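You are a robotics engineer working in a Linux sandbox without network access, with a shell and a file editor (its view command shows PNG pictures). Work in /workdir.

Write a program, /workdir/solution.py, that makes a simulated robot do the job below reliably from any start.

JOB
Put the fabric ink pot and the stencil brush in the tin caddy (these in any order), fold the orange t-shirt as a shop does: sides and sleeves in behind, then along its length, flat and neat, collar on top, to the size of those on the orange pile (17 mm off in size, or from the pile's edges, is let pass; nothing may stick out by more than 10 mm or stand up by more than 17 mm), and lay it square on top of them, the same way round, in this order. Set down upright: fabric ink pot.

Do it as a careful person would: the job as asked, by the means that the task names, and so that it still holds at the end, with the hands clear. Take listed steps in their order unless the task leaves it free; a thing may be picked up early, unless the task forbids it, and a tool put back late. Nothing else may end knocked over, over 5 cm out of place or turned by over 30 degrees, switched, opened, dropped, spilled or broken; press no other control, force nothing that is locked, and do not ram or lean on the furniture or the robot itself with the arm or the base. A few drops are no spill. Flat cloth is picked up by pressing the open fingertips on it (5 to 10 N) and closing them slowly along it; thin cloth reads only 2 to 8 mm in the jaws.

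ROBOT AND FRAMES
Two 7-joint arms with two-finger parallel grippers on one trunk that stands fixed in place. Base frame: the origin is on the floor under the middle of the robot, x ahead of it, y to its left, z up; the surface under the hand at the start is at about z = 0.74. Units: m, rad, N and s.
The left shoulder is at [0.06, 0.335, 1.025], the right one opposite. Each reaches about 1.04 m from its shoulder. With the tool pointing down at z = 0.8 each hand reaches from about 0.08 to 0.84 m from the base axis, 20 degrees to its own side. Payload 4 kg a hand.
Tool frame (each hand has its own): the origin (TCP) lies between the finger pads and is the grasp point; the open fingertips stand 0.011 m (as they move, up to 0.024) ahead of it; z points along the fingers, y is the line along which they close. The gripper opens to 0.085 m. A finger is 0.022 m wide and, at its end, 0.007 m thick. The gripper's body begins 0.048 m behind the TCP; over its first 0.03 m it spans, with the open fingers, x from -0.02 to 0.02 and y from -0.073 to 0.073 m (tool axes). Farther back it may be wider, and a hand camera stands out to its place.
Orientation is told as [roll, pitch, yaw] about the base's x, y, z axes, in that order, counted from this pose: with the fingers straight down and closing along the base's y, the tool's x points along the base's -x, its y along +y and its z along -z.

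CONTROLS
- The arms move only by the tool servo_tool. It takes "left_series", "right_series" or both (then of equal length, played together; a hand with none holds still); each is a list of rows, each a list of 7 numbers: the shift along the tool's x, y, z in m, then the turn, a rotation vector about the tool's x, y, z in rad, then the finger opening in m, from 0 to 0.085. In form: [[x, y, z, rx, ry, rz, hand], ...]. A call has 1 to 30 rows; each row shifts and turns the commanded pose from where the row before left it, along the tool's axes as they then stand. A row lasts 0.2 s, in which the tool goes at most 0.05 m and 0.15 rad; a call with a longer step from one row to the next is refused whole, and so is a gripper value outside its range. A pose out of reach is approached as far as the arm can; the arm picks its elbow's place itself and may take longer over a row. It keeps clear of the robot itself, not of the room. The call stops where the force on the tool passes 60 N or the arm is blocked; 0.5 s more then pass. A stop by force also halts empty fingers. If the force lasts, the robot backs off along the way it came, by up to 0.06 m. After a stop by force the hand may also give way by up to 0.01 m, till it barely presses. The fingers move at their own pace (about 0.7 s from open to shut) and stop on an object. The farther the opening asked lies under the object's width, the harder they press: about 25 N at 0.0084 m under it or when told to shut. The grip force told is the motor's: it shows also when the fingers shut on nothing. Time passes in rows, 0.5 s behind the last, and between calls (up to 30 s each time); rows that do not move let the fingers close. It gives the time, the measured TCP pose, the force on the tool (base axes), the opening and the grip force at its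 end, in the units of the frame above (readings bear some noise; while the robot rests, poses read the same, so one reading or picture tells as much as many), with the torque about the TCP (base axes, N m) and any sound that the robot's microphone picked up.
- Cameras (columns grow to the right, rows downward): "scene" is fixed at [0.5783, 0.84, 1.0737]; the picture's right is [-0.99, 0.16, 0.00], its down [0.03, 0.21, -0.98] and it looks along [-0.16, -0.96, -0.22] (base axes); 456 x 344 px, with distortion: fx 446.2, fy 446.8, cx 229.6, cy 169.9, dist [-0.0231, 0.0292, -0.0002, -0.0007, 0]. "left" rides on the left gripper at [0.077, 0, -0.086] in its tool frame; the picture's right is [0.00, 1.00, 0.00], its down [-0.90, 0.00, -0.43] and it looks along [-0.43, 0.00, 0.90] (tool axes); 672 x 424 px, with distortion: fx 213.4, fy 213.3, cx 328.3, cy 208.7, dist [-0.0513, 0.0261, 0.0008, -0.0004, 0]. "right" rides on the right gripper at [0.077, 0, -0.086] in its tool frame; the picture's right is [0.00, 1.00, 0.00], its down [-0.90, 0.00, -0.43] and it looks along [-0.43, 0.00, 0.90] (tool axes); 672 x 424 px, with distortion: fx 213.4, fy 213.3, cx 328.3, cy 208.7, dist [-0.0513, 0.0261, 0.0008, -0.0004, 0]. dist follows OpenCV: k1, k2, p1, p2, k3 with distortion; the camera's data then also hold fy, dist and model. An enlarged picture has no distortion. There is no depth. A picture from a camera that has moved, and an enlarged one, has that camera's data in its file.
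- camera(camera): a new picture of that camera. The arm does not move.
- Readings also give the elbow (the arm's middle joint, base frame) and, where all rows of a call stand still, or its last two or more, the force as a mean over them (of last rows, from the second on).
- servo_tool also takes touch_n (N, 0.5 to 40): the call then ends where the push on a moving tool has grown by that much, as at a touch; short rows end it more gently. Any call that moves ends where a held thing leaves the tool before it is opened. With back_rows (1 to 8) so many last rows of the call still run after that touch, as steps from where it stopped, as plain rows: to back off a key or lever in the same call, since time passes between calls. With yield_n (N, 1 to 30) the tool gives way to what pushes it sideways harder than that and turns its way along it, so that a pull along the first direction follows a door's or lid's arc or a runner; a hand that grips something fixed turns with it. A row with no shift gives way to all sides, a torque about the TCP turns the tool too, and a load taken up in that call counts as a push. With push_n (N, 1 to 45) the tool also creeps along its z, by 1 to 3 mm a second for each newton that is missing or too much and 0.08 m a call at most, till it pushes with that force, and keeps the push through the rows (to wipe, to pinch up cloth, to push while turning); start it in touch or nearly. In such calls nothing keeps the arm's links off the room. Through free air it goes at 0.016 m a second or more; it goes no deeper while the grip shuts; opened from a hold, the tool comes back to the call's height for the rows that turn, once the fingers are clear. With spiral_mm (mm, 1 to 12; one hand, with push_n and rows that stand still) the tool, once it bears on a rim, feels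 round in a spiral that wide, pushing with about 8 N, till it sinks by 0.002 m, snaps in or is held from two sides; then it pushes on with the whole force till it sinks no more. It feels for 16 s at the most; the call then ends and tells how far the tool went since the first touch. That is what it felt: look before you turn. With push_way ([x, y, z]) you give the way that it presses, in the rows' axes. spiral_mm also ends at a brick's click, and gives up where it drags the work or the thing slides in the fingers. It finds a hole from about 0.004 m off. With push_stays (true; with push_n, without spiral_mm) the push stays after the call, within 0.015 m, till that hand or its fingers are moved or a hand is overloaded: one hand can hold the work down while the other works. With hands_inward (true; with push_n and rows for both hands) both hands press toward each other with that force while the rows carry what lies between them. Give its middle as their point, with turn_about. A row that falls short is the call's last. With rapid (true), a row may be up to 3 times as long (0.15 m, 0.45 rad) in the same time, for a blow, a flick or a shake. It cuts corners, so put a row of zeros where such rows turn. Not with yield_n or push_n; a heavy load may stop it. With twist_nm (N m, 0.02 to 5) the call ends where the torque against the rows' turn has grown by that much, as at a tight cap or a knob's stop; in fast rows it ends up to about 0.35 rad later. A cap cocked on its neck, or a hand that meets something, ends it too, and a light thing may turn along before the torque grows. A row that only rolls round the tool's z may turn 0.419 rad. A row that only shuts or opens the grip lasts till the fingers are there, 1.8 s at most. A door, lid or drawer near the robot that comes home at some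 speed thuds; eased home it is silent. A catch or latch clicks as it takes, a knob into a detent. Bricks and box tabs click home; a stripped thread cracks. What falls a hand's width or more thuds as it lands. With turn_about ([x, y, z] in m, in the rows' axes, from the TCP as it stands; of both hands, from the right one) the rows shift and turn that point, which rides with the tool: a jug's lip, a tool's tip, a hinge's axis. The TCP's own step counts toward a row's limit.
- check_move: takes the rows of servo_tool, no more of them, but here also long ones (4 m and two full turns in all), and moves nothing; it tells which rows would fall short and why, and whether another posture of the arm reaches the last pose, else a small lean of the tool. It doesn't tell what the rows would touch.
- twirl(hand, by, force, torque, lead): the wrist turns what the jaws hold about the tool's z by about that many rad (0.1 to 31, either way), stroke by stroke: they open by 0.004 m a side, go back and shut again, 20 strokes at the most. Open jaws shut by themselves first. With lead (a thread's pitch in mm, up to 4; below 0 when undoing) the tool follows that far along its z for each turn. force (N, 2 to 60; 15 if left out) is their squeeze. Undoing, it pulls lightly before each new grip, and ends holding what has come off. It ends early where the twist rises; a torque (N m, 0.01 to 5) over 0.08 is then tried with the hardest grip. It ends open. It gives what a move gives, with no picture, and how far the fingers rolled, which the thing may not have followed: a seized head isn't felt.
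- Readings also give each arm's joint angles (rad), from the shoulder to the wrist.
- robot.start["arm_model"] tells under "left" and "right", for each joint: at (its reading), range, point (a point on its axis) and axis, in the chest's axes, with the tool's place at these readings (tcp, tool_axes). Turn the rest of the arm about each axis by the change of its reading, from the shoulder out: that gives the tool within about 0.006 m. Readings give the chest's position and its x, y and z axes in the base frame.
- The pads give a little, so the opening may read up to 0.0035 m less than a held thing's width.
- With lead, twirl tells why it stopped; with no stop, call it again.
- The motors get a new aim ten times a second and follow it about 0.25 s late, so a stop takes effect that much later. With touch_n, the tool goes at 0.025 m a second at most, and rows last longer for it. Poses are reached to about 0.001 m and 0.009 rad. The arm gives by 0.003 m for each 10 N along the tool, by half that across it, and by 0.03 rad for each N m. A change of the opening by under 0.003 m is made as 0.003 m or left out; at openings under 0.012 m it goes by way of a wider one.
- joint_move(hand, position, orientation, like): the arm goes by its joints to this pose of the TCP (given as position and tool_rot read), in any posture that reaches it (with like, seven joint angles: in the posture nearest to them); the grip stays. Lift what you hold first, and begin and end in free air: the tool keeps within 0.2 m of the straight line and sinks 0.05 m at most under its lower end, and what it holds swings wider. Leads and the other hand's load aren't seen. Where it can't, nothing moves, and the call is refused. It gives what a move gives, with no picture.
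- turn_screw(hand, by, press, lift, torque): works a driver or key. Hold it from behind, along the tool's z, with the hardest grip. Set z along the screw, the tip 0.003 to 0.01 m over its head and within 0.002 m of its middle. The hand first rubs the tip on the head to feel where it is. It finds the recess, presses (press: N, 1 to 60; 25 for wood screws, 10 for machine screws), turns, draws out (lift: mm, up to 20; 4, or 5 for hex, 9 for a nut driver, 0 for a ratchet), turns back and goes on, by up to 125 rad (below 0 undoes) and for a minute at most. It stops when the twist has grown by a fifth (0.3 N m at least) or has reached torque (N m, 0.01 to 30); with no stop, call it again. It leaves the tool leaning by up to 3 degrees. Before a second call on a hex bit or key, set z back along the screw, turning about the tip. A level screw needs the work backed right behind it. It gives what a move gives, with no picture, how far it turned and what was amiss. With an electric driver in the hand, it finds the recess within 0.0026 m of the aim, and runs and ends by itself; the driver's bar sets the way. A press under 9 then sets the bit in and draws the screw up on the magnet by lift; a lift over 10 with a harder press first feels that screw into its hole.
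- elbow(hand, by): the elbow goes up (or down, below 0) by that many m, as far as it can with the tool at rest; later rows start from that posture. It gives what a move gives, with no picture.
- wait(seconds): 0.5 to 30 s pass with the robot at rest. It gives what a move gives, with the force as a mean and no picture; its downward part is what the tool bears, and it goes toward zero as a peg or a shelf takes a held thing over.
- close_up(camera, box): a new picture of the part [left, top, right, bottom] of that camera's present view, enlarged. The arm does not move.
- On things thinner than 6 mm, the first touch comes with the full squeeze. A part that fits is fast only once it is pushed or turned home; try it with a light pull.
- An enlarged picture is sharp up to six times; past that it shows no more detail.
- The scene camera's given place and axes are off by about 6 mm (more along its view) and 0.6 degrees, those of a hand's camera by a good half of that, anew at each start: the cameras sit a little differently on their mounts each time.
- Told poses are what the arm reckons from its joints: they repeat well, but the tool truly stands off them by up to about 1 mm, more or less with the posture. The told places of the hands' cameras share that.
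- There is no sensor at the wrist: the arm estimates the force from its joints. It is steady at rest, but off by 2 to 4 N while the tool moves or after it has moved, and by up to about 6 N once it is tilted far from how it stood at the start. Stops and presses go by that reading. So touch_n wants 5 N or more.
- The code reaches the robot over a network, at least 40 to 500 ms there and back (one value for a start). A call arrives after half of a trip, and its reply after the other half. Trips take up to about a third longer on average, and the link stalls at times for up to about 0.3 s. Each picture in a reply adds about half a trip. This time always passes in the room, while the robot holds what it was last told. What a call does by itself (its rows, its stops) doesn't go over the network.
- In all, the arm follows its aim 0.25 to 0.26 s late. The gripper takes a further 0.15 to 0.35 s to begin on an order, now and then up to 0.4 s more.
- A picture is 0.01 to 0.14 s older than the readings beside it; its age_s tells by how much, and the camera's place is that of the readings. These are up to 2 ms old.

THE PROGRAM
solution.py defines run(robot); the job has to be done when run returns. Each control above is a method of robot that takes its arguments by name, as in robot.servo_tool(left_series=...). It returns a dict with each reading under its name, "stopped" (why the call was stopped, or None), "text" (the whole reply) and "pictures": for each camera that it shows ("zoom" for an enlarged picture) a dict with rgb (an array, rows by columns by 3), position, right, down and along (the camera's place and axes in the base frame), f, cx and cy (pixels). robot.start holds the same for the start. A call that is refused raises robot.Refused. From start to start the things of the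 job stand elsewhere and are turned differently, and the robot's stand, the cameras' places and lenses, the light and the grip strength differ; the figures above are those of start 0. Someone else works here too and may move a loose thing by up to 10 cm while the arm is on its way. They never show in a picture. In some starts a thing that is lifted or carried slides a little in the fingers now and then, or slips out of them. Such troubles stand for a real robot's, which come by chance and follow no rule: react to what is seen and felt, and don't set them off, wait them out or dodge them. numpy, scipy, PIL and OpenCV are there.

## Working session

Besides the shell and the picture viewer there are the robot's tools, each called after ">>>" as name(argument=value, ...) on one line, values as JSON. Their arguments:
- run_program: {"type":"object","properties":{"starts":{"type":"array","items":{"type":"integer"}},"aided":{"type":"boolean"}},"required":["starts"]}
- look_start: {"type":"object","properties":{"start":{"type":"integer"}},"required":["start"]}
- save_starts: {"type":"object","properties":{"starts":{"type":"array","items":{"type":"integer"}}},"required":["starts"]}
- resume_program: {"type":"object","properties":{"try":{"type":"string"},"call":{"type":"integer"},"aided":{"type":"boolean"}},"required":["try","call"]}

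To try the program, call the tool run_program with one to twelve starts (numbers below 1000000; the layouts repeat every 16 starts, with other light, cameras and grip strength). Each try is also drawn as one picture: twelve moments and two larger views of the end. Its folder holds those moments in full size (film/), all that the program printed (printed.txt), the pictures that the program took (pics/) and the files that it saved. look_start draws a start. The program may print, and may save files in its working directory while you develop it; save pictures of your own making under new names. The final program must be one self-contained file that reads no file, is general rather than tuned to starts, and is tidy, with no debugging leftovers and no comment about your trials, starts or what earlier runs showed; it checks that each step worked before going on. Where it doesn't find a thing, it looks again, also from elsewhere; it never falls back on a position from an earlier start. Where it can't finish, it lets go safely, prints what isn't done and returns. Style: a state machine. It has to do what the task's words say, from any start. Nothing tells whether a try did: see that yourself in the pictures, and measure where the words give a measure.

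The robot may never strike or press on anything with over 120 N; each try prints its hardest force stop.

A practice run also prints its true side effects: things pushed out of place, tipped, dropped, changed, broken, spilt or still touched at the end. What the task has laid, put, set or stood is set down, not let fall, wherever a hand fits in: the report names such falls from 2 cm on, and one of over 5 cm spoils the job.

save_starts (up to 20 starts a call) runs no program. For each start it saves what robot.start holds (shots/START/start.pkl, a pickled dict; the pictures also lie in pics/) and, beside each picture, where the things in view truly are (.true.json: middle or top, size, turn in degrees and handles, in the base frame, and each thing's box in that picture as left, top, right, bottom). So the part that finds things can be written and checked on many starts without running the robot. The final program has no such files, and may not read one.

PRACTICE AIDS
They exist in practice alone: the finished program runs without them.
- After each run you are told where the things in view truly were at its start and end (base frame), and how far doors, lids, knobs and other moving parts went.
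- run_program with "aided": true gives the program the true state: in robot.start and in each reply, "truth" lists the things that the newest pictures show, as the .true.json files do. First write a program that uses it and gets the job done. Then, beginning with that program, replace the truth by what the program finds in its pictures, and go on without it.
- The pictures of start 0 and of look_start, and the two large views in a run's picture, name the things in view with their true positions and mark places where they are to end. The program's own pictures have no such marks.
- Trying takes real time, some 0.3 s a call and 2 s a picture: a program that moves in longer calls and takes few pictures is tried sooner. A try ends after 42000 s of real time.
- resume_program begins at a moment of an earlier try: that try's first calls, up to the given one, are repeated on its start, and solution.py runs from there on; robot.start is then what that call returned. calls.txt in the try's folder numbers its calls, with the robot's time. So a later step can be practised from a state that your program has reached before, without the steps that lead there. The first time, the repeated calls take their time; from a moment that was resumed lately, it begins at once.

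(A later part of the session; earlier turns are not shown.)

```bash
cd /workdir && cat src/p5_job.py
```

```text
# ---------------------------------------------------------------- the job

OUTLOOKS = (                     # where the two cameras look to take in the whole table
    {"left": (0.655, 0.22), "right": (0.655, -0.17)},
    {"left": (0.62, 0.32), "right": (0.70, -0.1)},
    {"left": (0.70, 0.14), "right": (0.62, -0.26)},
)
RESTS = {"left": Aim(np.array([0.53, 0.48, TABLE_Z + 0.3]), hand_axes(), OPEN),
         "right": Aim(np.array([0.6, -0.37, TABLE_Z + 0.38]), hand_axes(), OPEN)}

TRIES_PER_THING = 8
LOW_CARRY = 0.02                 # how high things are carried over the table
HIGH_CARRY = 0.051               # and over the caddy's rim
PILE_NAP = 0.006                 # a folded shirt bears this much above the level of its print
PILE_EDGE_DROP = 0.01            # and its rounded edges lie this much lower than it bears

SIDE_PINCH = 0.04                # jaw opening that gathers the shirt's front and back
SIDE_PINCH_READS = 0.0033        # what the jaws read at least when they have both
MIDDLE_PINCH = 0.068             # the same for these and the folded-in sides under them
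MIDDLE_PINCH_READS = 0.0048
WIDER = (0.0, 0.006, 0.012)      # added to these openings, try by try
CLOSING = 0.008                  # by how much the jaws close in a row; faster, the lower layers stay behind
HEM_INSET = 0.025                # from the hem to the one pinch of a side fold
COLLAR_INSET = 0.04              # from the collar's tips to the other
BEND_TAKES = 0.025               # of the shirt's length, where it is folded across
FIRST_FOLD = (0.005, -0.008)     # beyond half the pile's width, at the hem and at the collar
STRIP = (0.008, -0.016)          # the same for the whole width: the shoulders roll out while it hangs
SPREAD = {"left": 0.049, "right": -0.05}      # where the hands take the strip, from its middle line
SQUEEZE = 0.01                   # how far each comes in while it hangs, so that its sides stay shut
TOE_IN = (260, -400)             # by how much their leans change with that, in degrees a metre
RUN_UP = 0.455                   # from the pile's middle to that of the strip, sideways
BRISK = {"step": 0.045, "turn": 0.148}        # rows nearly as long as the robot takes them
LET_PASS = 0.017                 # off the pile's size or its edges
PILE_RIM = 0.004                 # the pile's rounded edges lie this much beyond what is seen of them


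class Grip(NamedTuple):
    """How a hand takes a pot or brush; it leans about the line along which its jaws close."""
    hand: str
    turn: float
    lean: float

    def aim(self, thing, back=0.0, lift=0.0, opening=None):
        axes = hand_axes(self.turn, self.lean)
        point = thing.point(thing.kind.hold)
        if not thing.upright:
            point = tips_at(np.r_[point[:2], TABLE_Z + 0.003], axes).position
        return {self.hand: Aim(point + lift * UP - back * axes[:, 2], axes, opening)}

    def carried(self, thing, place):
        """The grip and the thing, once the thing is at a frame's place and the hand turned as the frame."""
        frame = replace(place, yaw=thing.frame.yaw + place.yaw - self.turn)
        return self._replace(turn=place.yaw), replace(thing, frame=frame)


def side_hold(frame, half, u, v, z, turn, tilt=0.0, leans=(0.0, 0.0), opening=None, **more):
    """Both hands on a line along the shirt, `half` from its middle, the left at the collar's end."""
    yaw = frame.yaw + turn
    centre, along = frame.point(u, v, TABLE_Z + z), half * heading(yaw)
    return {"left": tips_at(centre + along, hand_axes(yaw, leans[0], tilt, flipped=True), opening),
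            "right": tips_at(centre - along, hand_axes(yaw, leans[1], tilt), opening), **more}


def middle_hold(frame, z, tilt=0.0, squeeze=0.0, upright=0.0, leans=None, opening=None, **more):
    """Both hands on a line across the shirt (the frame's v), each nearer to the other by `squeeze`.

    Both lean to the left, the left one more, to clear each other and what stands right of the pile;
    `upright` takes as much off both leans.
    """
    places = {hand: frame.point(v=v - squeeze * np.sign(v), z=z) for hand, v in SPREAD.items()}
    leans = leans or np.array([43, 9]) - upright + squeeze * np.array(TOE_IN)
    return {**{hand: tips_at(places[hand], hand_axes(frame.yaw - 90, lean, tilt), opening)
               for hand, lean in zip(HANDS, leans)}, **more}


class Job:
    """Each state is a method that does one step, checks it and returns the next state."""

    def __init__(self, robot):
        self.arms = Arms(robot)
        self.to_fetch = [POT, BRUSH]
        self.to_do = ["fold the t-shirt", "lay it square on the pile"]
        self.tries = self.more_lean = 0
        self.shirt_at = self.shirt = self.pile = self.caddy = None
        self.thing = self.grip = self.floor = self.sag = None
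        self.laid_at = self.fold_line = self.crease = self.target = None

    def run(self):
        state = self.survey
        while state:
            try:
                state = state()
            except Trouble as trouble:
                state = self.recover(state, trouble)
        left = [f"put the {kind.name} in the caddy" for kind in self.to_fetch] + self.to_do
        print("Not done: " + "; ".join(left) + "." if left else "The job is done.")

    def recover(self, state, trouble):
        """Lets go safely. A pot or brush is then looked for anew; other trouble ends the job."""
        print(f"{state.__name__}: {trouble}")
        try:
            self.let_go()
        except Trouble as further:
            print(f"let_go: {further}")
            return None
        return self.locate if self.pile and self.to_fetch and self.tries < TRIES_PER_THING else None

    def let_go(self):
        """Lowers what is held until it is borne, opens, and lifts the hands that are low."""
        arms = self.arms
        arms.call("wait", seconds=1.0)
        holding = [hand for hand in HANDS if arms.holds(hand)]
        if holding:
            drop = min(arms.aim(hand).position[2] for hand in holding) - TABLE_Z - TIP_AHEAD
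            arms.feel({hand: Aim(arms.aim(hand).position - drop * UP) for hand in holding}, force=7)
        low = [hand for hand in HANDS if arms.aim(hand).position[2] < TABLE_Z + 0.14]
        if low or holding:
            self.open_and_withdraw(set(low + holding))

    def open_and_withdraw(self, hands):
        arms = self.arms
        arms.move({hand: Aim(opening=min(OPEN, max(arms.asked[hand], arms.width(hand) + 0.012))) for hand in hands})
        arms.move({hand: Aim(arms.aim(hand).position - 0.11 * arms.aim(hand).axes[:, 2]) for hand in hands}, step=0.025)

    # -- looking

    def outlook(self, places):
        for hand in sorted(HANDS, key=lambda hand: self.arms.aim(hand).position[2]):
            self.arms.swing(hand, camera_over(places[hand], 0.53, lean=12))
        return [self.arms.look(hand) for hand in HANDS]

    def cloth_from_above(self, point, z=CLOTH_Z, **camera):
        """The outline of the cloth at a point; if it is not all seen, it is looked at from elsewhere."""
        for shift in (0.0, 0.025, -0.025):
            self.arms.move({"right": camera_over(point[:2] + [shift, -abs(shift)], **camera)})
            outline = self.arms.look("right").cloth_at(point, z)
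            if outline is not None:
                return outline
        raise Trouble("the cloth is not wholly in view")

    def measure_pile(self, point, top):
        self.pile = measure_stack(self.cloth_from_above(point, top - PILE_EDGE_DROP, height=0.38), 0.0, top)

    def survey(self):
        """Finds the shirt, the pile and the caddy, and trues the cameras on the shirt."""
        arms = self.arms
        for places in OUTLOOKS:
            views = self.outlook(places)
            patches = [convex(outline) for outline, _ in views[1].cloth_outlines(CLOTH_Z) if area(outline) > 0.015]
            self.caddy = find_caddy(views[1], Frame(*places["right"]), 0.35)
            if len(patches) >= 2 and self.caddy:
                break
        else:
            raise Trouble("the t-shirt, the pile and the caddy are not all found")
        self.shirt_at, pile_at = ((patch.min(0) + patch.max(0)) / 2 for patch in patches[:2])

        arms.swing("left", RESTS["left"])
        arms.move({"right": camera_over(self.shirt_at - [0.1, 0.05], 0.34, turn=-80)})
        views.append(arms.look("right"))
        arms.move(*({"right": camera_over(self.shirt_at - [0.08, 0], 0.34, turn)} for turn in (0, 90)))
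        views.append(arms.look("right"))
        arms.mounts, disagreement = fit_mounts(views, patches[0])
        if disagreement > 0.0015:
            raise Trouble("the cameras' pictures do not agree")

        arms.swing("right", camera_over(pile_at + [0, 0.16], 0.38))
        aside = arms.look("right")
        arms.move({"right": camera_over(pile_at, 0.38)})
        self.measure_pile(pile_at, height_of_cloth(arms.look("right"), aside, patches[1]) + PILE_NAP)
        return self.locate

    # -- the pot and the brush

    def in_caddy(self, thing):
        return self.caddy.distance(thing.point()) < -CADDY_WALL - 0.008 and (thing.upright or thing.kind is not POT)

    def locate(self):
        kind = self.to_fetch[0]
        self.tries += 1
        for places in OUTLOOKS:
            self.thing = find_thing(kind, self.outlook(places), self.shirt_at, 0.55)
            if self.thing:
                return self.next_thing if self.in_caddy(self.thing) else self.approach
        raise Trouble(f"the {kind.name} is not found")

    def choose_grip(self):
        """The right hand, which reaches the caddy, if it reaches the thing too; else the left."""
        thing = self.thing
        if thing.kind is POT and not thing.upright:
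            raise Trouble("the pot lies on its side")
        for hand in reversed(HANDS):
            facing = azimuth(thing.point() - self.arms.shoulder(hand))
            if not thing.upright:
                choices = [(wrap(thing.frame.yaw - facing, 180) + facing, 15)]
            elif self.pile.distance(thing.point()) < 0.1:
                choices = [(self.pile.frame.yaw + 90, 15)]
            else:
                choices = [(facing, lean) for lean in (15, 30, 40)]
            for grip in (Grip(hand, *choice) for choice in choices):
                if all(self.arms.reaches(hand, grip.aim(thing, back, lift)[hand]) for back, lift in ((0.14, 0), (0, 0.03))):
                    return grip
        raise Trouble(f"the {thing.kind.name} is out of reach")

    def approach(self):
        """Comes near in two steps and looks at each, as the thing may have been moved."""
        arms, kind = self.arms, self.thing.kind
        for _ in range(4):
            self.grip = self.choose_grip()
            idle = next(hand for hand in HANDS if hand != self.grip.hand)
            arms.swing(idle, RESTS[idle], elbow_out=-5)
            arms.swing(self.grip.hand, self.grip.aim(self.thing, 0.14)[self.grip.hand], -20 if idle == "left" else 0)
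            for back in (0.12, 0.06):
                arms.move(self.grip.aim(self.thing, back, opening=2 * kind.radius + 0.027))
                seen = find_thing(kind, [arms.look(self.grip.hand)], self.thing.point(), 0.13, self.thing.upright)
                if seen is None:
                    raise Trouble(f"the {kind.name} is not where it was")
                shift = np.linalg.norm(seen.point(kind.hold) - self.thing.point(kind.hold))
                turn = 0.0 if seen.upright else wrap(seen.frame.yaw - self.thing.frame.yaw, 180)
                self.thing, self.grip = seen, self.grip._replace(turn=self.grip.turn + turn)
                if shift > 0.02 or abs(turn) > 20:
                    break
            else:
                return self.take
            arms.move({self.grip.hand: Aim(arms.aim(self.grip.hand).position + (0.14 - back) * UP)})
        raise Trouble(f"the {kind.name} does not stay in one place")

    def take(self):
        arms, hand, kind = self.arms, self.grip.hand, self.thing.kind
        arms.move(self.grip.aim(self.thing, back=0.055))
        if arms.feel(self.grip.aim(self.thing), force=10) > 0.008:
            raise Trouble(f"something is in the way at the {kind.name}")
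        arms.move(self.grip.aim(self.thing), jaws(2 * kind.radius - 0.012, [hand], rows=3))
        if abs(arms.width(hand) - 2 * kind.radius) > 0.007:
            raise Trouble(f"the jaws have not closed on the {kind.name}")
        self.sag = 0.0
        return self.carry_to_caddy if hand == "right" else self.carry_across

    def carry(self, place, *lifts):
        """Takes the thing straight to a place, low unless the pile or the caddy is in the way."""
        way = np.linspace(self.thing.point(), place.point(), 20)
        room = min(panel.distance(point) for panel in (self.pile, self.caddy) for point in way)
        lift = LOW_CARRY if room > self.thing.kind.radius + 0.008 else HIGH_CARRY
        start = self.grip.aim(self.thing, lift=lift + self.sag)
        self.grip, self.thing = self.grip.carried(self.thing, place)
        self.arms.move(start, *(self.grip.aim(self.thing, lift=height + self.sag) for height in (lift, *lifts)), step=0.03)
        if not self.arms.holds(self.grip.hand):
            raise Trouble(f"the {self.thing.kind.name} has slipped from the hand")

    def carry_across(self):
        """Brings the thing to the bare table beside the pile, where the right hand reaches it."""
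        self.carry(self.pile.frame.moved(-0.02, self.pile.width / 2 + 0.049, turn=-25))
        self.floor = TABLE_Z
        return self.set_down

    def carry_to_caddy(self):
        """Looks at the caddy and the held thing from beside it; what has slid far is set down and taken anew."""
        beside = self.pile.frame.local(self.caddy.frame.point())[0] - 0.055, self.pile.width / 2 + 0.06
        self.carry(self.pile.frame.moved(*beside), HIGH_CARRY)
        view = self.arms.look("right")
        self.caddy = find_caddy(view, self.caddy.frame, 0.11) or self.caddy
        if self.thing.upright:
            held = replace(self.thing, frame=replace(self.thing.frame, yaw=self.grip.turn), floor=TABLE_Z + HIGH_CARRY)
            self.sag = max(0.0, sag_of(held, view) - 0.004)
            if self.sag > 0.011:
                return self.carry_across
        if self.thing.kind is POT:
            place = self.caddy.frame.moved(0.018, -0.034)
        elif self.thing.upright:
            place = self.caddy.frame.moved(0.022, 0.036)
        else:
            place = self.caddy.frame.moved(0.0, 0.031, turn=38)
        self.carry(place)
        self.floor = CADDY_FLOOR_Z
        return self.set_down

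    def set_down(self):
        """Lowers the thing until it is borne and lets go of it; not if it is borne too high up."""
        below = self.grip.aim(self.thing, lift=self.floor - TABLE_Z - 0.005)
        if all(self.arms.feel(below, force) > 0.018 + self.sag for force in (6, 9)):
            if self.floor == TABLE_Z:
                raise Trouble("something is in the way on the table")
            return self.carry_across
        self.open_and_withdraw([self.grip.hand])
        return self.check_caddy if self.floor > TABLE_Z else self.locate

    def check_caddy(self):
        self.arms.move({"right": camera_over(self.caddy.frame.point(), 0.3)})
        view = self.arms.look("right")
        seen = find_thing(self.thing.kind, [view], self.thing.point(), 0.04, self.thing.upright)
        return self.next_thing if seen and self.in_caddy(seen) else self.locate

    def next_thing(self):
        self.to_fetch.pop(0)
        self.tries = 0
        return self.locate if self.to_fetch else self.pinch_first_side

    # -- the shirt

    def pinch(self, hold, height, opening, reads, force):
        """Presses the open fingertips on the cloth and shuts them, again where they catch too little.

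        `hold` gives the station of both hands for a height over the table.
        """
        arms, hands = self.arms, HANDS
        for wider in WIDER:
            def only(z, **more):
                return {**{hand: hold(z)[hand]._replace(opening=opening + wider) for hand in hands}, **more}

            arms.move(only(height + 0.04), only(height, step=0.02))
            arms.press(jaws(opening + wider, hands, rows=2), jaws(0.0, hands, rows=round(opening / CLOSING)), force=force)
            hands = [hand for hand in hands if arms.width(hand) < reads]
            if not hands or wider == WIDER[-1]:
                break
            arms.press(jaws(opening + wider, hands, rows=4), force=force)      # smooths out what was gathered
        if any(arms.width(hand) < 0.75 * reads for hand in hands):
            raise Trouble("the fingers do not catch all the layers of the cloth")

    def check_held(self):
        if not all(self.arms.holds(hand) for hand in HANDS):
            raise Trouble("the cloth has slipped from a hand")

    def side_hold(self, frame, *station, **more):
        return side_hold(frame, (self.shirt.length - HEM_INSET - COLLAR_INSET) / 2, *station, **more)

    def slant(self, offsets):
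        """The angle of a line with these offsets at the hem and at the collar."""
        return np.degrees((offsets[1] - offsets[0]) / self.shirt.length)

    def pinch_first_side(self):
        """Pinches the line of the left fold at the hem and at the shoulder."""
        arms = self.arms
        arms.swing("left", RESTS["left"])
        point, camera = self.shirt_at - [0, 0.06], {"height": 0.55, "lean": 15}
        arms.swing("right", camera_over(point, **camera))
        self.shirt = measure_shirt(self.cloth_from_above(point, **camera))
        if self.shirt is None or abs(wrap(self.shirt.frame.yaw - self.pile.frame.yaw)) > 30:
            raise Trouble("the t-shirt does not lie open with its collar away from the robot")
        self.fold_line = self.shirt.frame.moved((HEM_INSET - COLLAR_INSET) / 2, self.pile.width / 2 + np.mean(FIRST_FOLD),
                                                self.slant(FIRST_FOLD))

        def hold(z):
            return self.side_hold(self.fold_line, 0, 0, z, 0, leans=(25 + self.more_lean, 10 + self.more_lean))

        while self.more_lean < 10 and not arms.reaches("left", hold(0.11)["left"]):
            self.more_lean += 5
        arms.swing("right", RESTS["right"])
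        arms.swing("left", hold(0.11)["left"], elbow_out=30)
        arms.swing("right", hold(0.11)["right"], elbow_out=5)
        self.pinch(hold, 0.007, SIDE_PINCH, SIDE_PINCH_READS, force=8)
        return self.fold_first_side

    def fold_first_side(self):
        """Hangs the shirt from that line, turns it crosswise and lays it face up on its folded-in side."""
        hem = self.shirt.foot
        aside = self.pile.frame.y + RUN_UP - hem.y

        def hold(u, v, z, turn=90, tilt=-10, leans=(10, 0), **more):
            return self.side_hold(hem, u, v, z, turn, tilt, leans, **more)

        way_up = ((0.205, 0.036, 0.05, 0.14, 12, 0, (25, 10)), (0.195, 0.022, 0.15, 0.2, 28, -6, (22, 10)),
                  (0.185, 0.008, 0.3, 0.26, 45, -12, (20, 10)), (0.185, 0.005, 0.5, 0.31, 60, -21, (18, 8)),
                  (0.185, 0.003, 0.75, 0.36, 75, -30, (15, 5)))
        way_down = ((0.4, 0.335, -42), (0.26, 0.16, -36), (0.19, 0.1, -30), (0.11, 0.08, -23), (0.05, 0.05, -16),
                    (0.02, 0.017, -10))
        rising = [hold(u, v + share * aside, z, turn, tilt, np.add(leans, self.more_lean))
                  for u, v, share, z, turn, tilt, leans in way_up]
        self.arms.move(*rising, hold(0.265, aside, 0.375, tilt=-40), hold(0.42, aside, 0.35, tilt=-42), step=0.03)
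        self.check_held()
        self.arms.move(*(hold(u, aside, z, tilt=tilt) for u, z, tilt in way_down), step=0.028)
        self.arms.move(jaws(0.022), hold(0.01, aside, 0.07, step=0.02), hold(0.08, aside + 0.04, 0.2, tilt=0),
                       {"left": hold(0.08, aside + 0.17, 0.26, tilt=0, opening=OPEN)["left"]})
        self.laid_at = hem.moved(0.105, aside, turn=90)
        return self.pinch_second_side

    def pinch_second_side(self):
        """Pinches the line that lies the pile's width beyond the first fold."""
        outline = self.cloth_from_above(self.laid_at.point(v=-0.06), height=0.47, lean=12)
        offset, slope = side_line(outline, self.laid_at, 1, (-0.18, 0.16))
        edge = self.laid_at.moved(v=offset, turn=np.degrees(slope))
        u, v = edge.local(outline).T
        hem = np.median(u[(u < -0.1) & (v < -0.02) & (v > -self.pile.width)])
        if not (abs(slope) < 0.1 and v.max() < 0.02 and abs(u.max() - hem - self.shirt.length) < 0.03):
            raise Trouble("the first side is not folded in neatly")
        self.fold_line = edge.moved(hem + (self.shirt.length + HEM_INSET - COLLAR_INSET) / 2,
                                    0.001 - self.pile.width - np.mean(STRIP), -self.slant(STRIP))

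        def hold(z):
            return self.side_hold(self.fold_line, 0, 0, z, 0)

        self.arms.move({"right": hold(0.2)["right"]}, hold(0.12))
        self.pinch(hold, 0.007, SIDE_PINCH, SIDE_PINCH_READS, force=8)
        return self.fold_second_side

    def fold_second_side(self):
        """Lifts that line until the side hangs free, and lays it back with the side drawn under."""
        def hold(v, z, tilt=0, u=0, **more):
            return self.side_hold(self.fold_line, u, v, z, 0, tilt, **more)

        self.arms.move(hold(0.05, 0.11), hold(0.13, 0.16), hold(0.18, 0.165), hold(0.165, 0.15),
                       hold(0.04, 0.045, 10), hold(0.005, 0.017, 12), step=0.023)
        self.check_held()
        self.arms.move(jaws(0.022), hold(-0.005, 0.07, 12, step=0.02), hold(0.09, 0.2, u=0.04),
                       {"left": hold(0.11, 0.26, u=0.17, opening=OPEN)["left"]})
        self.laid_at = self.fold_line.moved(v=self.pile.width / 2)
        return self.check_pile

    def check_pile(self):
        """Looks at the pile again before the shirt goes onto it, as it may have been moved."""
        self.arms.swing("right", camera_over(self.pile.frame.point(), 0.38))
        self.measure_pile(self.pile.frame.point(), self.pile.top)
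        return self.pinch_middle

    def pinch_middle(self):
        """Pinches all the layers of the strip on the line where it is to be folded across."""
        arms = self.arms
        strip = measure_strip(self.cloth_from_above(self.laid_at.point(), CLOTH_Z + 0.005, height=0.34), self.laid_at.yaw)
        if not (abs(strip.width - self.pile.width - np.mean(STRIP)) < 0.02 and abs(strip.length - self.shirt.length) < 0.03):
            raise Trouble("the sides are not folded in neatly")
        self.crease = strip.foot.moved(u=self.shirt.length - self.pile.length - BEND_TAKES)

        def hold(z):
            return middle_hold(self.crease, TABLE_Z + z, upright=7)

        left = arms.aim("left")
        arms.move({"left": Aim(axes=about("z", 90) @ left.axes), "right": Aim(self.crease.point(-0.18, -0.06, TABLE_Z + 0.22))})
        for hand, aside, elbow_out in (("left", 0.07, 25), ("right", -0.18, 15)):
            aim = hold(0.14)[hand]
            arms.swing(hand, aim._replace(position=aim.position + aside * heading(self.crease.yaw)), elbow_out)
        arms.move(jaws(MIDDLE_PINCH, rows=4), hold(0.11))
        self.pinch(hold, 0.011, MIDDLE_PINCH, MIDDLE_PINCH_READS, force=10)
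        return self.draw_onto_pile

    def draw_onto_pile(self):
        """Lifts the fold until the halves lie back to back, and draws them up over the pile's left edge."""
        crease, pile = self.crease, self.pile.frame
        way = ((crease.moved(-0.02), 0.066, 0), (crease.moved(-0.08), 0.11, 0), (crease.moved(-0.14, -0.003, 4), 0.12, 0),
               (pile.moved(0.022, 0.19, 102), 0.12, -5), (pile.moved(0.04, 0.11, 94), 0.125, -12),
               (pile.moved(0.04, 0.04, 84), 0.14, -18), (pile.moved(0.035, 0.0, 80), 0.155, -20),
               (pile.moved(0.03, -0.024, 78), 0.168, -21))
        self.arms.move(*(middle_hold(frame, TABLE_Z + z, tilt, upright=7 - index) for index, (frame, z, tilt) in enumerate(way)),
                       step=0.028)
        self.check_held()
        self.target = pile.moved(u=0.0165 - self.pile.length / 2, turn=0.5)
        return self.turn_onto_pile

    def over_pile(self, u, height, tilt, squeeze=0.0, **more):
        """Both hands at a height over the pile, `u` beyond the place where the fold is to lie."""
        return middle_hold(self.target.moved(u=u), self.pile.top + height, tilt, squeeze, **more)

    def turn_onto_pile(self):
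        """Lifts the shirt just clear, turns its collar end away from the robot and lays it down.

        All is done in one go, as the sides creep open while the shirt hangs.
        """
        turning = [middle_hold(self.pile.frame.moved(*place), self.pile.top + height, tilt, squeeze, **BRISK)
                   for *place, height, tilt, squeeze in ((0.045, 0.002, 62, 0.21, -10, 0.6 * SQUEEZE),
                                                         (0.085, 0.008, 30, 0.222, 10, SQUEEZE))]
        self.arms.move(*turning, self.over_pile(0.2, 0.218, 26, SQUEEZE, **BRISK),
                       self.over_pile(0.155, 0.163, 24, 0.8 * SQUEEZE), self.over_pile(0.025, 0.043, 17, 0.1 * SQUEEZE),
                       self.over_pile(0.0, 0.02, 15), step=0.028)
        self.check_held()
        return self.release

    def release(self):
        """Lets go, and pats down the fold where it was pinched."""
        def pat(height, **more):
            return self.over_pile(0.008, height, 10, -0.023, leans=(42, 20), opening=0.02, **more)

        self.arms.move(jaws(0.03), self.over_pile(-0.023, 0.073, 15, step=0.02), pat(0.073), pat(0.023, step=0.02))
        self.arms.press(jaws(0.02, rows=2), force=10)
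        self.arms.move(pat(0.08))
        self.to_do.remove("fold the t-shirt")
        return self.inspect

    def inspect(self):
        """With the hands clear, measures the folded shirt against the pile under it."""
        self.arms.move({"left": tips_at(self.pile.frame.point(-0.04, 0.45, TABLE_Z + 0.22), hand_axes(-90, 25), OPEN),
                        "right": camera_over(self.pile.frame.point(), 0.36, turn=-90)})
        outline = self.cloth_from_above(self.pile.frame.point(), self.pile.top + 0.012, height=0.41)
        beyond = max(self.pile.distance(point) for point in convex(outline))
        wider = np.ptp(self.pile.frame.local(outline)[:, 1]) - self.pile.width
        if max(beyond, wider) > LET_PASS + PILE_RIM:
            raise Trouble("the t-shirt stands out over the pile")
        self.to_do.remove("lay it square on the pile")
        return None


def run(robot):
    Job(robot).run()
```

```bash
cd /workdir && cat src/p4_arms.py; cat dev/x18.py
```

```text
# ---------------------------------------------------------------- the arms

class Aim(NamedTuple):
    """Where a hand is to go; what is None stays as it is."""
    position: np.ndarray = None
    axes: np.ndarray = None
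    opening: float = None


def tips_at(point, axes, opening=None):
    """The aim that brings the fingertips to a point; a leaning finger's lower corner to its level."""
    corner = FINGER_HALF_WIDTH * abs(axes[2, 0])
    return Aim(point + corner * UP - TIP_AHEAD * axes[:, 2], axes, opening)


def camera_over(point, height, turn=0.0, lean=5.5):
    """The aim that centres the part of a hand's picture that is clear of the fingers on a point.

    With the usual lean the camera then stands right over the point; with more it stands back.
    """
    axes = hand_axes(turn, lean)
    back = height * (np.tan(np.radians(19.5 + lean)) - np.tan(np.radians(30.5 - lean))) / 2
    camera = np.array([point[0], point[1], TABLE_Z + height]) - back * heading(turn)
    return Aim(camera - axes @ CAMERA_IN_TOOL, axes, OPEN)


def jaws(opening, hands=HANDS, rows=1):
    return {**{hand: Aim(opening=opening) for hand in hands}, "rows": rows}


class Arms:
    """Moves the hands through stations: dicts of an Aim for each hand, and maybe "step" or "rows"."""

    def __init__(self, robot):
        self.robot = robot
        self.readings = dict(robot.start)
        self.asked = {hand: min(OPEN, robot.start[hand + "_grip_width"]) for hand in HANDS}
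        self.mounts = {hand: np.zeros(6) for hand in HANDS}
        self.casts = {}

    def call(self, control, **arguments):
        try:
            reply = getattr(self.robot, control)(**arguments)
        except self.robot.Refused as refusal:
            raise Trouble(f"{control} was refused: {refusal}") from refusal
        self.readings.update(reply)
        return reply

    def aim(self, hand):
        """The hand as it stands."""
        axes = Rotation.from_euler("xyz", self.readings[hand + "_tool_rot"]).as_matrix() @ FINGERS_DOWN
        return Aim(np.array(self.readings[hand + "_position"], float), axes, self.asked[hand])

    def width(self, hand):
        return self.readings[hand + "_grip_width"]

    def holds(self, hand):
        return self.width(hand) > self.asked[hand] + 0.002

    def look(self, hand):
        picture = self.call("camera", camera=hand)["pictures"][hand]
        cast = self.casts.setdefault(hand, colour_cast(picture))
        return View(hand, picture, self.width(hand), self.mounts[hand], cast)

    def poses_through(self, stations, step):
        """For each row, the aims of the hands that the stations name."""
        now = {hand: self.aim(hand) for hand in HANDS if any(hand in station for station in stations)}
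        poses = []
        for station in stations:
            goal = {hand: Aim(*(old if new is None else new for old, new in zip(aim, station.get(hand, Aim()))))
                    for hand, aim in now.items()}
            turns = {hand: Rotation.from_matrix(now[hand].axes.T @ goal[hand].axes).as_rotvec() for hand in now}
            needs = [np.linalg.norm(goal[hand].position - now[hand].position) / station.get("step", step) for hand in now]
            needs += [np.linalg.norm(turn) / station.get("turn", 0.13) for turn in turns.values()]
            count = max(station.get("rows", 1), int(np.ceil(max(needs) - 1e-6)))
            for share in np.arange(1, count + 1) / count:
                poses.append({hand: Aim(aim.position + share * (goal[hand].position - aim.position),
                                        aim.axes @ Rotation.from_rotvec(share * turns[hand]).as_matrix(),
                                        aim.opening + share * (goal[hand].opening - aim.opening))
                              for hand, aim in now.items()})
            now = goal
        return poses

    def play(self, poses, **options):
        """Sends the poses as rows. Returns why the robot stopped, or None."""
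        last = {hand: self.aim(hand) for hand in poses[0]}
        for first in range(0, len(poses), 30):
            series = {hand + "_series": [] for hand in last}
            for pose in poses[first:first + 30]:
                for hand, aim in pose.items():
                    shift = last[hand].axes.T @ (aim.position - last[hand].position)
                    turn = Rotation.from_matrix(last[hand].axes.T @ aim.axes).as_rotvec()
                    self.asked[hand] = float(np.clip(aim.opening, 0.0, OPEN))
                    series[hand + "_series"].append([*shift.tolist(), *turn.tolist(), self.asked[hand]])
                    last[hand] = aim
            stopped = self.call("servo_tool", **series, **options)["stopped"]
            if stopped:
                return stopped
        return None

    def miss(self, pose):
        return max(np.linalg.norm(self.aim(hand).position - aim.position) for hand, aim in pose.items())

    def move(self, *stations, step=0.04, **options):
        """Goes through the stations and comes to rest at the last."""
        poses = self.poses_through((*stations, {"rows": 2}), step)
        stopped = self.play(poses, **options)
        if stopped or self.miss(poses[-1]) > 0.015:
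            raise Trouble(stopped or "a hand did not get where it was sent")

    def feel(self, station, force):
        """Goes slowly toward a station until a hand touches something. Returns the way that is left."""
        poses = self.poses_through([station], 0.005)
        self.play(poses, touch_n=force)
        return self.miss(poses[-1])

    def press(self, *stations, force):
        """Works the jaws while the hands press. Cloth that gives way in them ends the call; they then go on."""
        stopped = self.play(self.poses_through(stations, 0.04), push_n=force)
        if stopped and "left the tool" in stopped:
            stopped = self.play(self.poses_through([{**stations[-1], "rows": 3}], 0.04), push_n=force)
        if stopped:
            raise Trouble(stopped)

    def forward(self, hand, angles):
        """The TCP, the tool's axes and a point on each joint, at these joint angles."""
        model = self.robot.start["arm_model"][hand]
        axes, shift, joints = np.eye(3), np.array(self.robot.start["chest position"], float), []
        for angle, at, point, axis in zip(angles, model["at"], np.array(model["point"]), np.array(model["axis"])):
            joints.append(axes @ point + shift)
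            turn = cv2.Rodrigues(axis * (angle - at))[0]
            shift, axes = shift + axes @ (point - turn @ point), axes @ turn
        return axes @ model["tcp"] + shift, axes @ np.array(model["tool_axes"]).T, np.array(joints)

    def shoulder(self, hand):
        return self.forward(hand, self.readings[hand + "_joint angles"])[2][1]

    def reaches(self, hand, aim):
        """Whether the wrist can stand where this aim needs it with the elbow still bent."""
        tcp, _, joints = self.forward(hand, self.readings[hand + "_joint angles"])
        shoulder, elbow, wrist = joints[[1, 3, 5]]
        needed = aim.position - np.linalg.norm(tcp - wrist) * aim.axes[:, 2]
        return np.linalg.norm(needed - shoulder) < np.linalg.norm(elbow - shoulder) + np.linalg.norm(wrist - elbow) - 0.03

    def swing(self, hand, aim, elbow_out=0.0):
        """Goes to an aim by the joints, in the elbow-up posture, swivelled outward by `elbow_out`."""
        if self.miss({hand: aim}) < 0.002:
            return
        swivel = np.radians(elbow_out if hand == "left" else -elbow_out)

        def error(angles):
            tcp, axes, joints = self.forward(hand, angles)
            reach = (joints[5] - joints[1]) / np.linalg.norm(joints[5] - joints[1])
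            side = np.cross(UP, reach) / np.linalg.norm(np.cross(UP, reach))
            elbow = joints[3] - joints[1]
            return np.r_[tcp - aim.position, 0.3 * cv2.Rodrigues(axes.T @ aim.axes)[0].ravel(),
                         0.1 * (np.arctan2(elbow @ side, elbow @ np.cross(reach, side)) - swivel)]

        limits = [-3, -2.1, -3, 0.05, -3, 0.02, -6], [3, 2.1, 3, 2.5, 3, 2.0, 6]
        like = wrap(least_squares(error, [0, 0.7, 0, 1.4, 0, 1.0, 0], bounds=limits, max_nfev=60).x, 2 * np.pi)
        orientation = Rotation.from_matrix(aim.axes @ FINGERS_DOWN).as_euler("xyz")
        stopped = self.call("joint_move", hand=hand, position=aim.position.tolist(),
                            orientation=orientation.tolist(), like=like.tolist())["stopped"]
        if stopped or self.miss({hand: aim}) > 0.015:
            raise Trouble(stopped or "a hand did not get where it was sent")


# factorial over the middle hold and the strip's shape
NAMES='inboard lowpress upright shoulder hem bow opening'.split()
def DESIGN(n):
    g=[1,1,0,1,1,1,0,0,0,1,0]; i=n%12
    row=[0]*11 if i==11 else g[-i:]+g[:-i] if i else g
    if n//12%2: row=[1-x for x in row]
    cols=[[0,1,2,3,4,5,6],[2,9,5,0,7,10,3]][n//24%2]
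    return {k:row[c] for k,c in zip(NAMES,cols)}
V=DESIGN(11)
def APPLY(v):
    global V,FIRST_FOLD,STRIP,MIDDLE_PINCH
    V=v
    FIRST_FOLD=(0.005-0.005*V['hem'],-0.008-0.007*V['shoulder']); STRIP=(0.008-0.011*V['hem'],-0.016-0.012*V['shoulder'])
    MIDDLE_PINCH=0.068+0.012*V['opening']
def middle_hold(frame,z,tilt=0.0,squeeze=0.0,upright=0.0,leans=None,opening=None,**more):
    share=max(0.0,squeeze/SQUEEZE); sp=dict(SPREAD); base=np.array([43.,9.])
    if V['inboard'] and squeeze>=0: sp={'left':0.040,'right':-0.042}; squeeze=0.0; base=np.array([45.,6.])
    places={h:frame.point(v=v-squeeze*np.sign(v),z=z) for h,v in sp.items()}
    if leans is None: leans=base-upright-8*V['upright']*min(1,upright/6)**3+squeeze*np.array(TOE_IN)
    bow=12*V['bow']*share
    return {**{h:tips_at(places[h],about('z',frame.yaw-90)@about('x',tilt)@hand_axes(b,lean),opening) for h,lean,b in zip(HANDS,leans,(bow,-bow))},**more}
_pinch=Job.pinch
def _pinch2(s,hold,height,opening,reads,force):
    if force==10 and V['lowpress']: height=0.0
    return _pinch(s,hold,height,opening,reads,force)
Job.pinch=_pinch2
_tp=Job.turn_onto_pile
def _t2(s):
    s.target=s.target.moved(u=0.004*V['opening']); r=_tp(s)
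    if 'LOG' in globals(): LOG('    HELD',s.arms.width('left'),s.arms.width('right'))
    return r
_t2.__name__='turn_onto_pile'; Job.turn_onto_pile=_t2
#RUN
def run(robot):
    APPLY(DESIGN(START())); LOG('VAR',V)
    Job(robot).run()
```

```bash
cd /workdir && cat src/p1_base.py; python3 dev/fact.py 041 2>/dev/null | head -14
```

```text
"""Put the ink pot and the stencil brush in the caddy, fold the t-shirt and lay it on the pile.

The job is a state machine (class Job). All places come from the hand cameras.
Lengths are in metres. Angles are in degrees, except where the robot reads or is told them.
"""
from dataclasses import dataclass, replace
from typing import NamedTuple

import cv2
import numpy as np
from scipy.optimize import least_squares, minimize
from scipy.spatial import cKDTree
from scipy.spatial.transform import Rotation

HANDS = ("left", "right")
TABLE_Z = 0.74
CLOTH_Z = TABLE_Z + 0.005                    # top of the shirt as it lies open
OPEN = 0.085
TIP_AHEAD = 0.0225                           # fingertips ahead of the TCP, jaws nearly shut
FINGER_HALF_WIDTH = 0.011
CAMERA_IN_TOOL = np.array([0.077, 0.0, -0.086])
FINGERS_DOWN = np.diag([-1.0, 1.0, -1.0])    # tool axes at roll = pitch = yaw = 0
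UP = np.array([0.0, 0.0, 1.0])


class Trouble(Exception):
    """A step did not work."""


# ---------------------------------------------------------------- geometry

def about(axis, angle):
    return Rotation.from_euler(axis, angle, degrees=True).as_matrix()


def heading(angle):
    return about("z", angle)[:, 0]


def azimuth(vector):
    return float(np.degrees(np.arctan2(vector[1], vector[0])))


def wrap(angle, period=360.0):
    return (angle + period / 2) % period - period / 2


def hand_axes(turn=0.0, lean=0.0, tilt=0.0, flipped=False):
    """Tool axes with the fingers down and the camera on the side that `turn` points to.

    The hand leans back from that side by `lean` (about the line along which the jaws close) and
    sideways by `tilt`. `flipped` puts the camera on the side that the hand leans to.
    """
    spin = about("z", 0 if flipped else 180)
    return about("z", turn) @ about("x", tilt) @ about("y", -lean) @ spin @ FINGERS_DOWN


@dataclass(frozen=True)
class Frame:
    """A place and a direction on the table: u runs along the direction, v to the left of it."""
    x: float
    y: float
    yaw: float = 0.0

    def point(self, u=0.0, v=0.0, z=0.0):
        return np.array([self.x, self.y, z]) + about("z", self.yaw) @ [u, v, 0.0]

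    def moved(self, u=0.0, v=0.0, turn=0.0):
        x, y, _ = self.point(u, v)
        return Frame(x, y, self.yaw + turn)

    def local(self, points):
        return (np.asarray(points)[..., :2] - [self.x, self.y]) @ about("z", self.yaw)[:2, :2]

    def grid(self, us, vs, z):
        """Points of the base frame for all pairs of u (rows) and v (columns)."""
        axes = about("z", self.yaw)
        return self.point(z=z) + us[:, None, None] * axes[:, 0] + vs[None, :, None] * axes[:, 1]


def robust_line(s, t):
    """Offset and slope of the line t = offset + slope * s, with little regard for outliers."""
    fit = least_squares(lambda c: c[0] + c[1] * s - t, [np.median(t), 0.0], loss="soft_l1", f_scale=0.001)
    return fit.x

                             W     L     R    nL    nR   far  near   top  neck  hemL  hemR   slR   slL strip    hL    hR
041_start600  0111001      196    91   105    79    91   111   115    16   -11    40    60    46    66   174   7.3   8.1
041_start601  1010010      198    91   107    73    92   116   116    16   -10    48    49    25    28   181   5.9   6.7
041_start602  1011101      189    87   103    79    85   119   110    17    -5    28    30    23    58   165   7.1   8.1
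041_start603  0000101      192   102    90    75    86   123   112    24     8    84    11    51    27   171   7.9   7.2
041_start604  1110100      194    99    95    72    86   120   114    17     1    56    50    39    41   173   7.3   6.9
041_start605  0110011      197    90   107    81    92   107   121    18   -10    64    49    35    31   181   7.3   7.6
041_start606  0101110      190    93    97    78    84   117   113    20    -7    41    44    56    53   163   6.1   6.5
041_start607  0011110      184    84    99    70    87   119   117    21    -2    24    46    35    61   171   6.3   6.7
041_start608  1101000      191    97    94    80    84   115   115    21    -5    52    50    47    43   171   6.4   6.8
041_start609  1100111      195    99    96    77    88   115   116    19    -7    71    47    50    39   171   7.6   7.2
041_start610  1001011      204   104   100    83    89   115   113    16     5    75    57    38    41   175   7.2   8.0
041_start611  0000000      199   100    99    81    85   121   113    22     0    59    49    44    27   171   6.5   6.7
base                     197.6 101.1  96.6  78.6  85.9 121.1 113.4  22.8   2.3  67.6  40.2  46.3  22.4 173.6   6.6   6.6
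```

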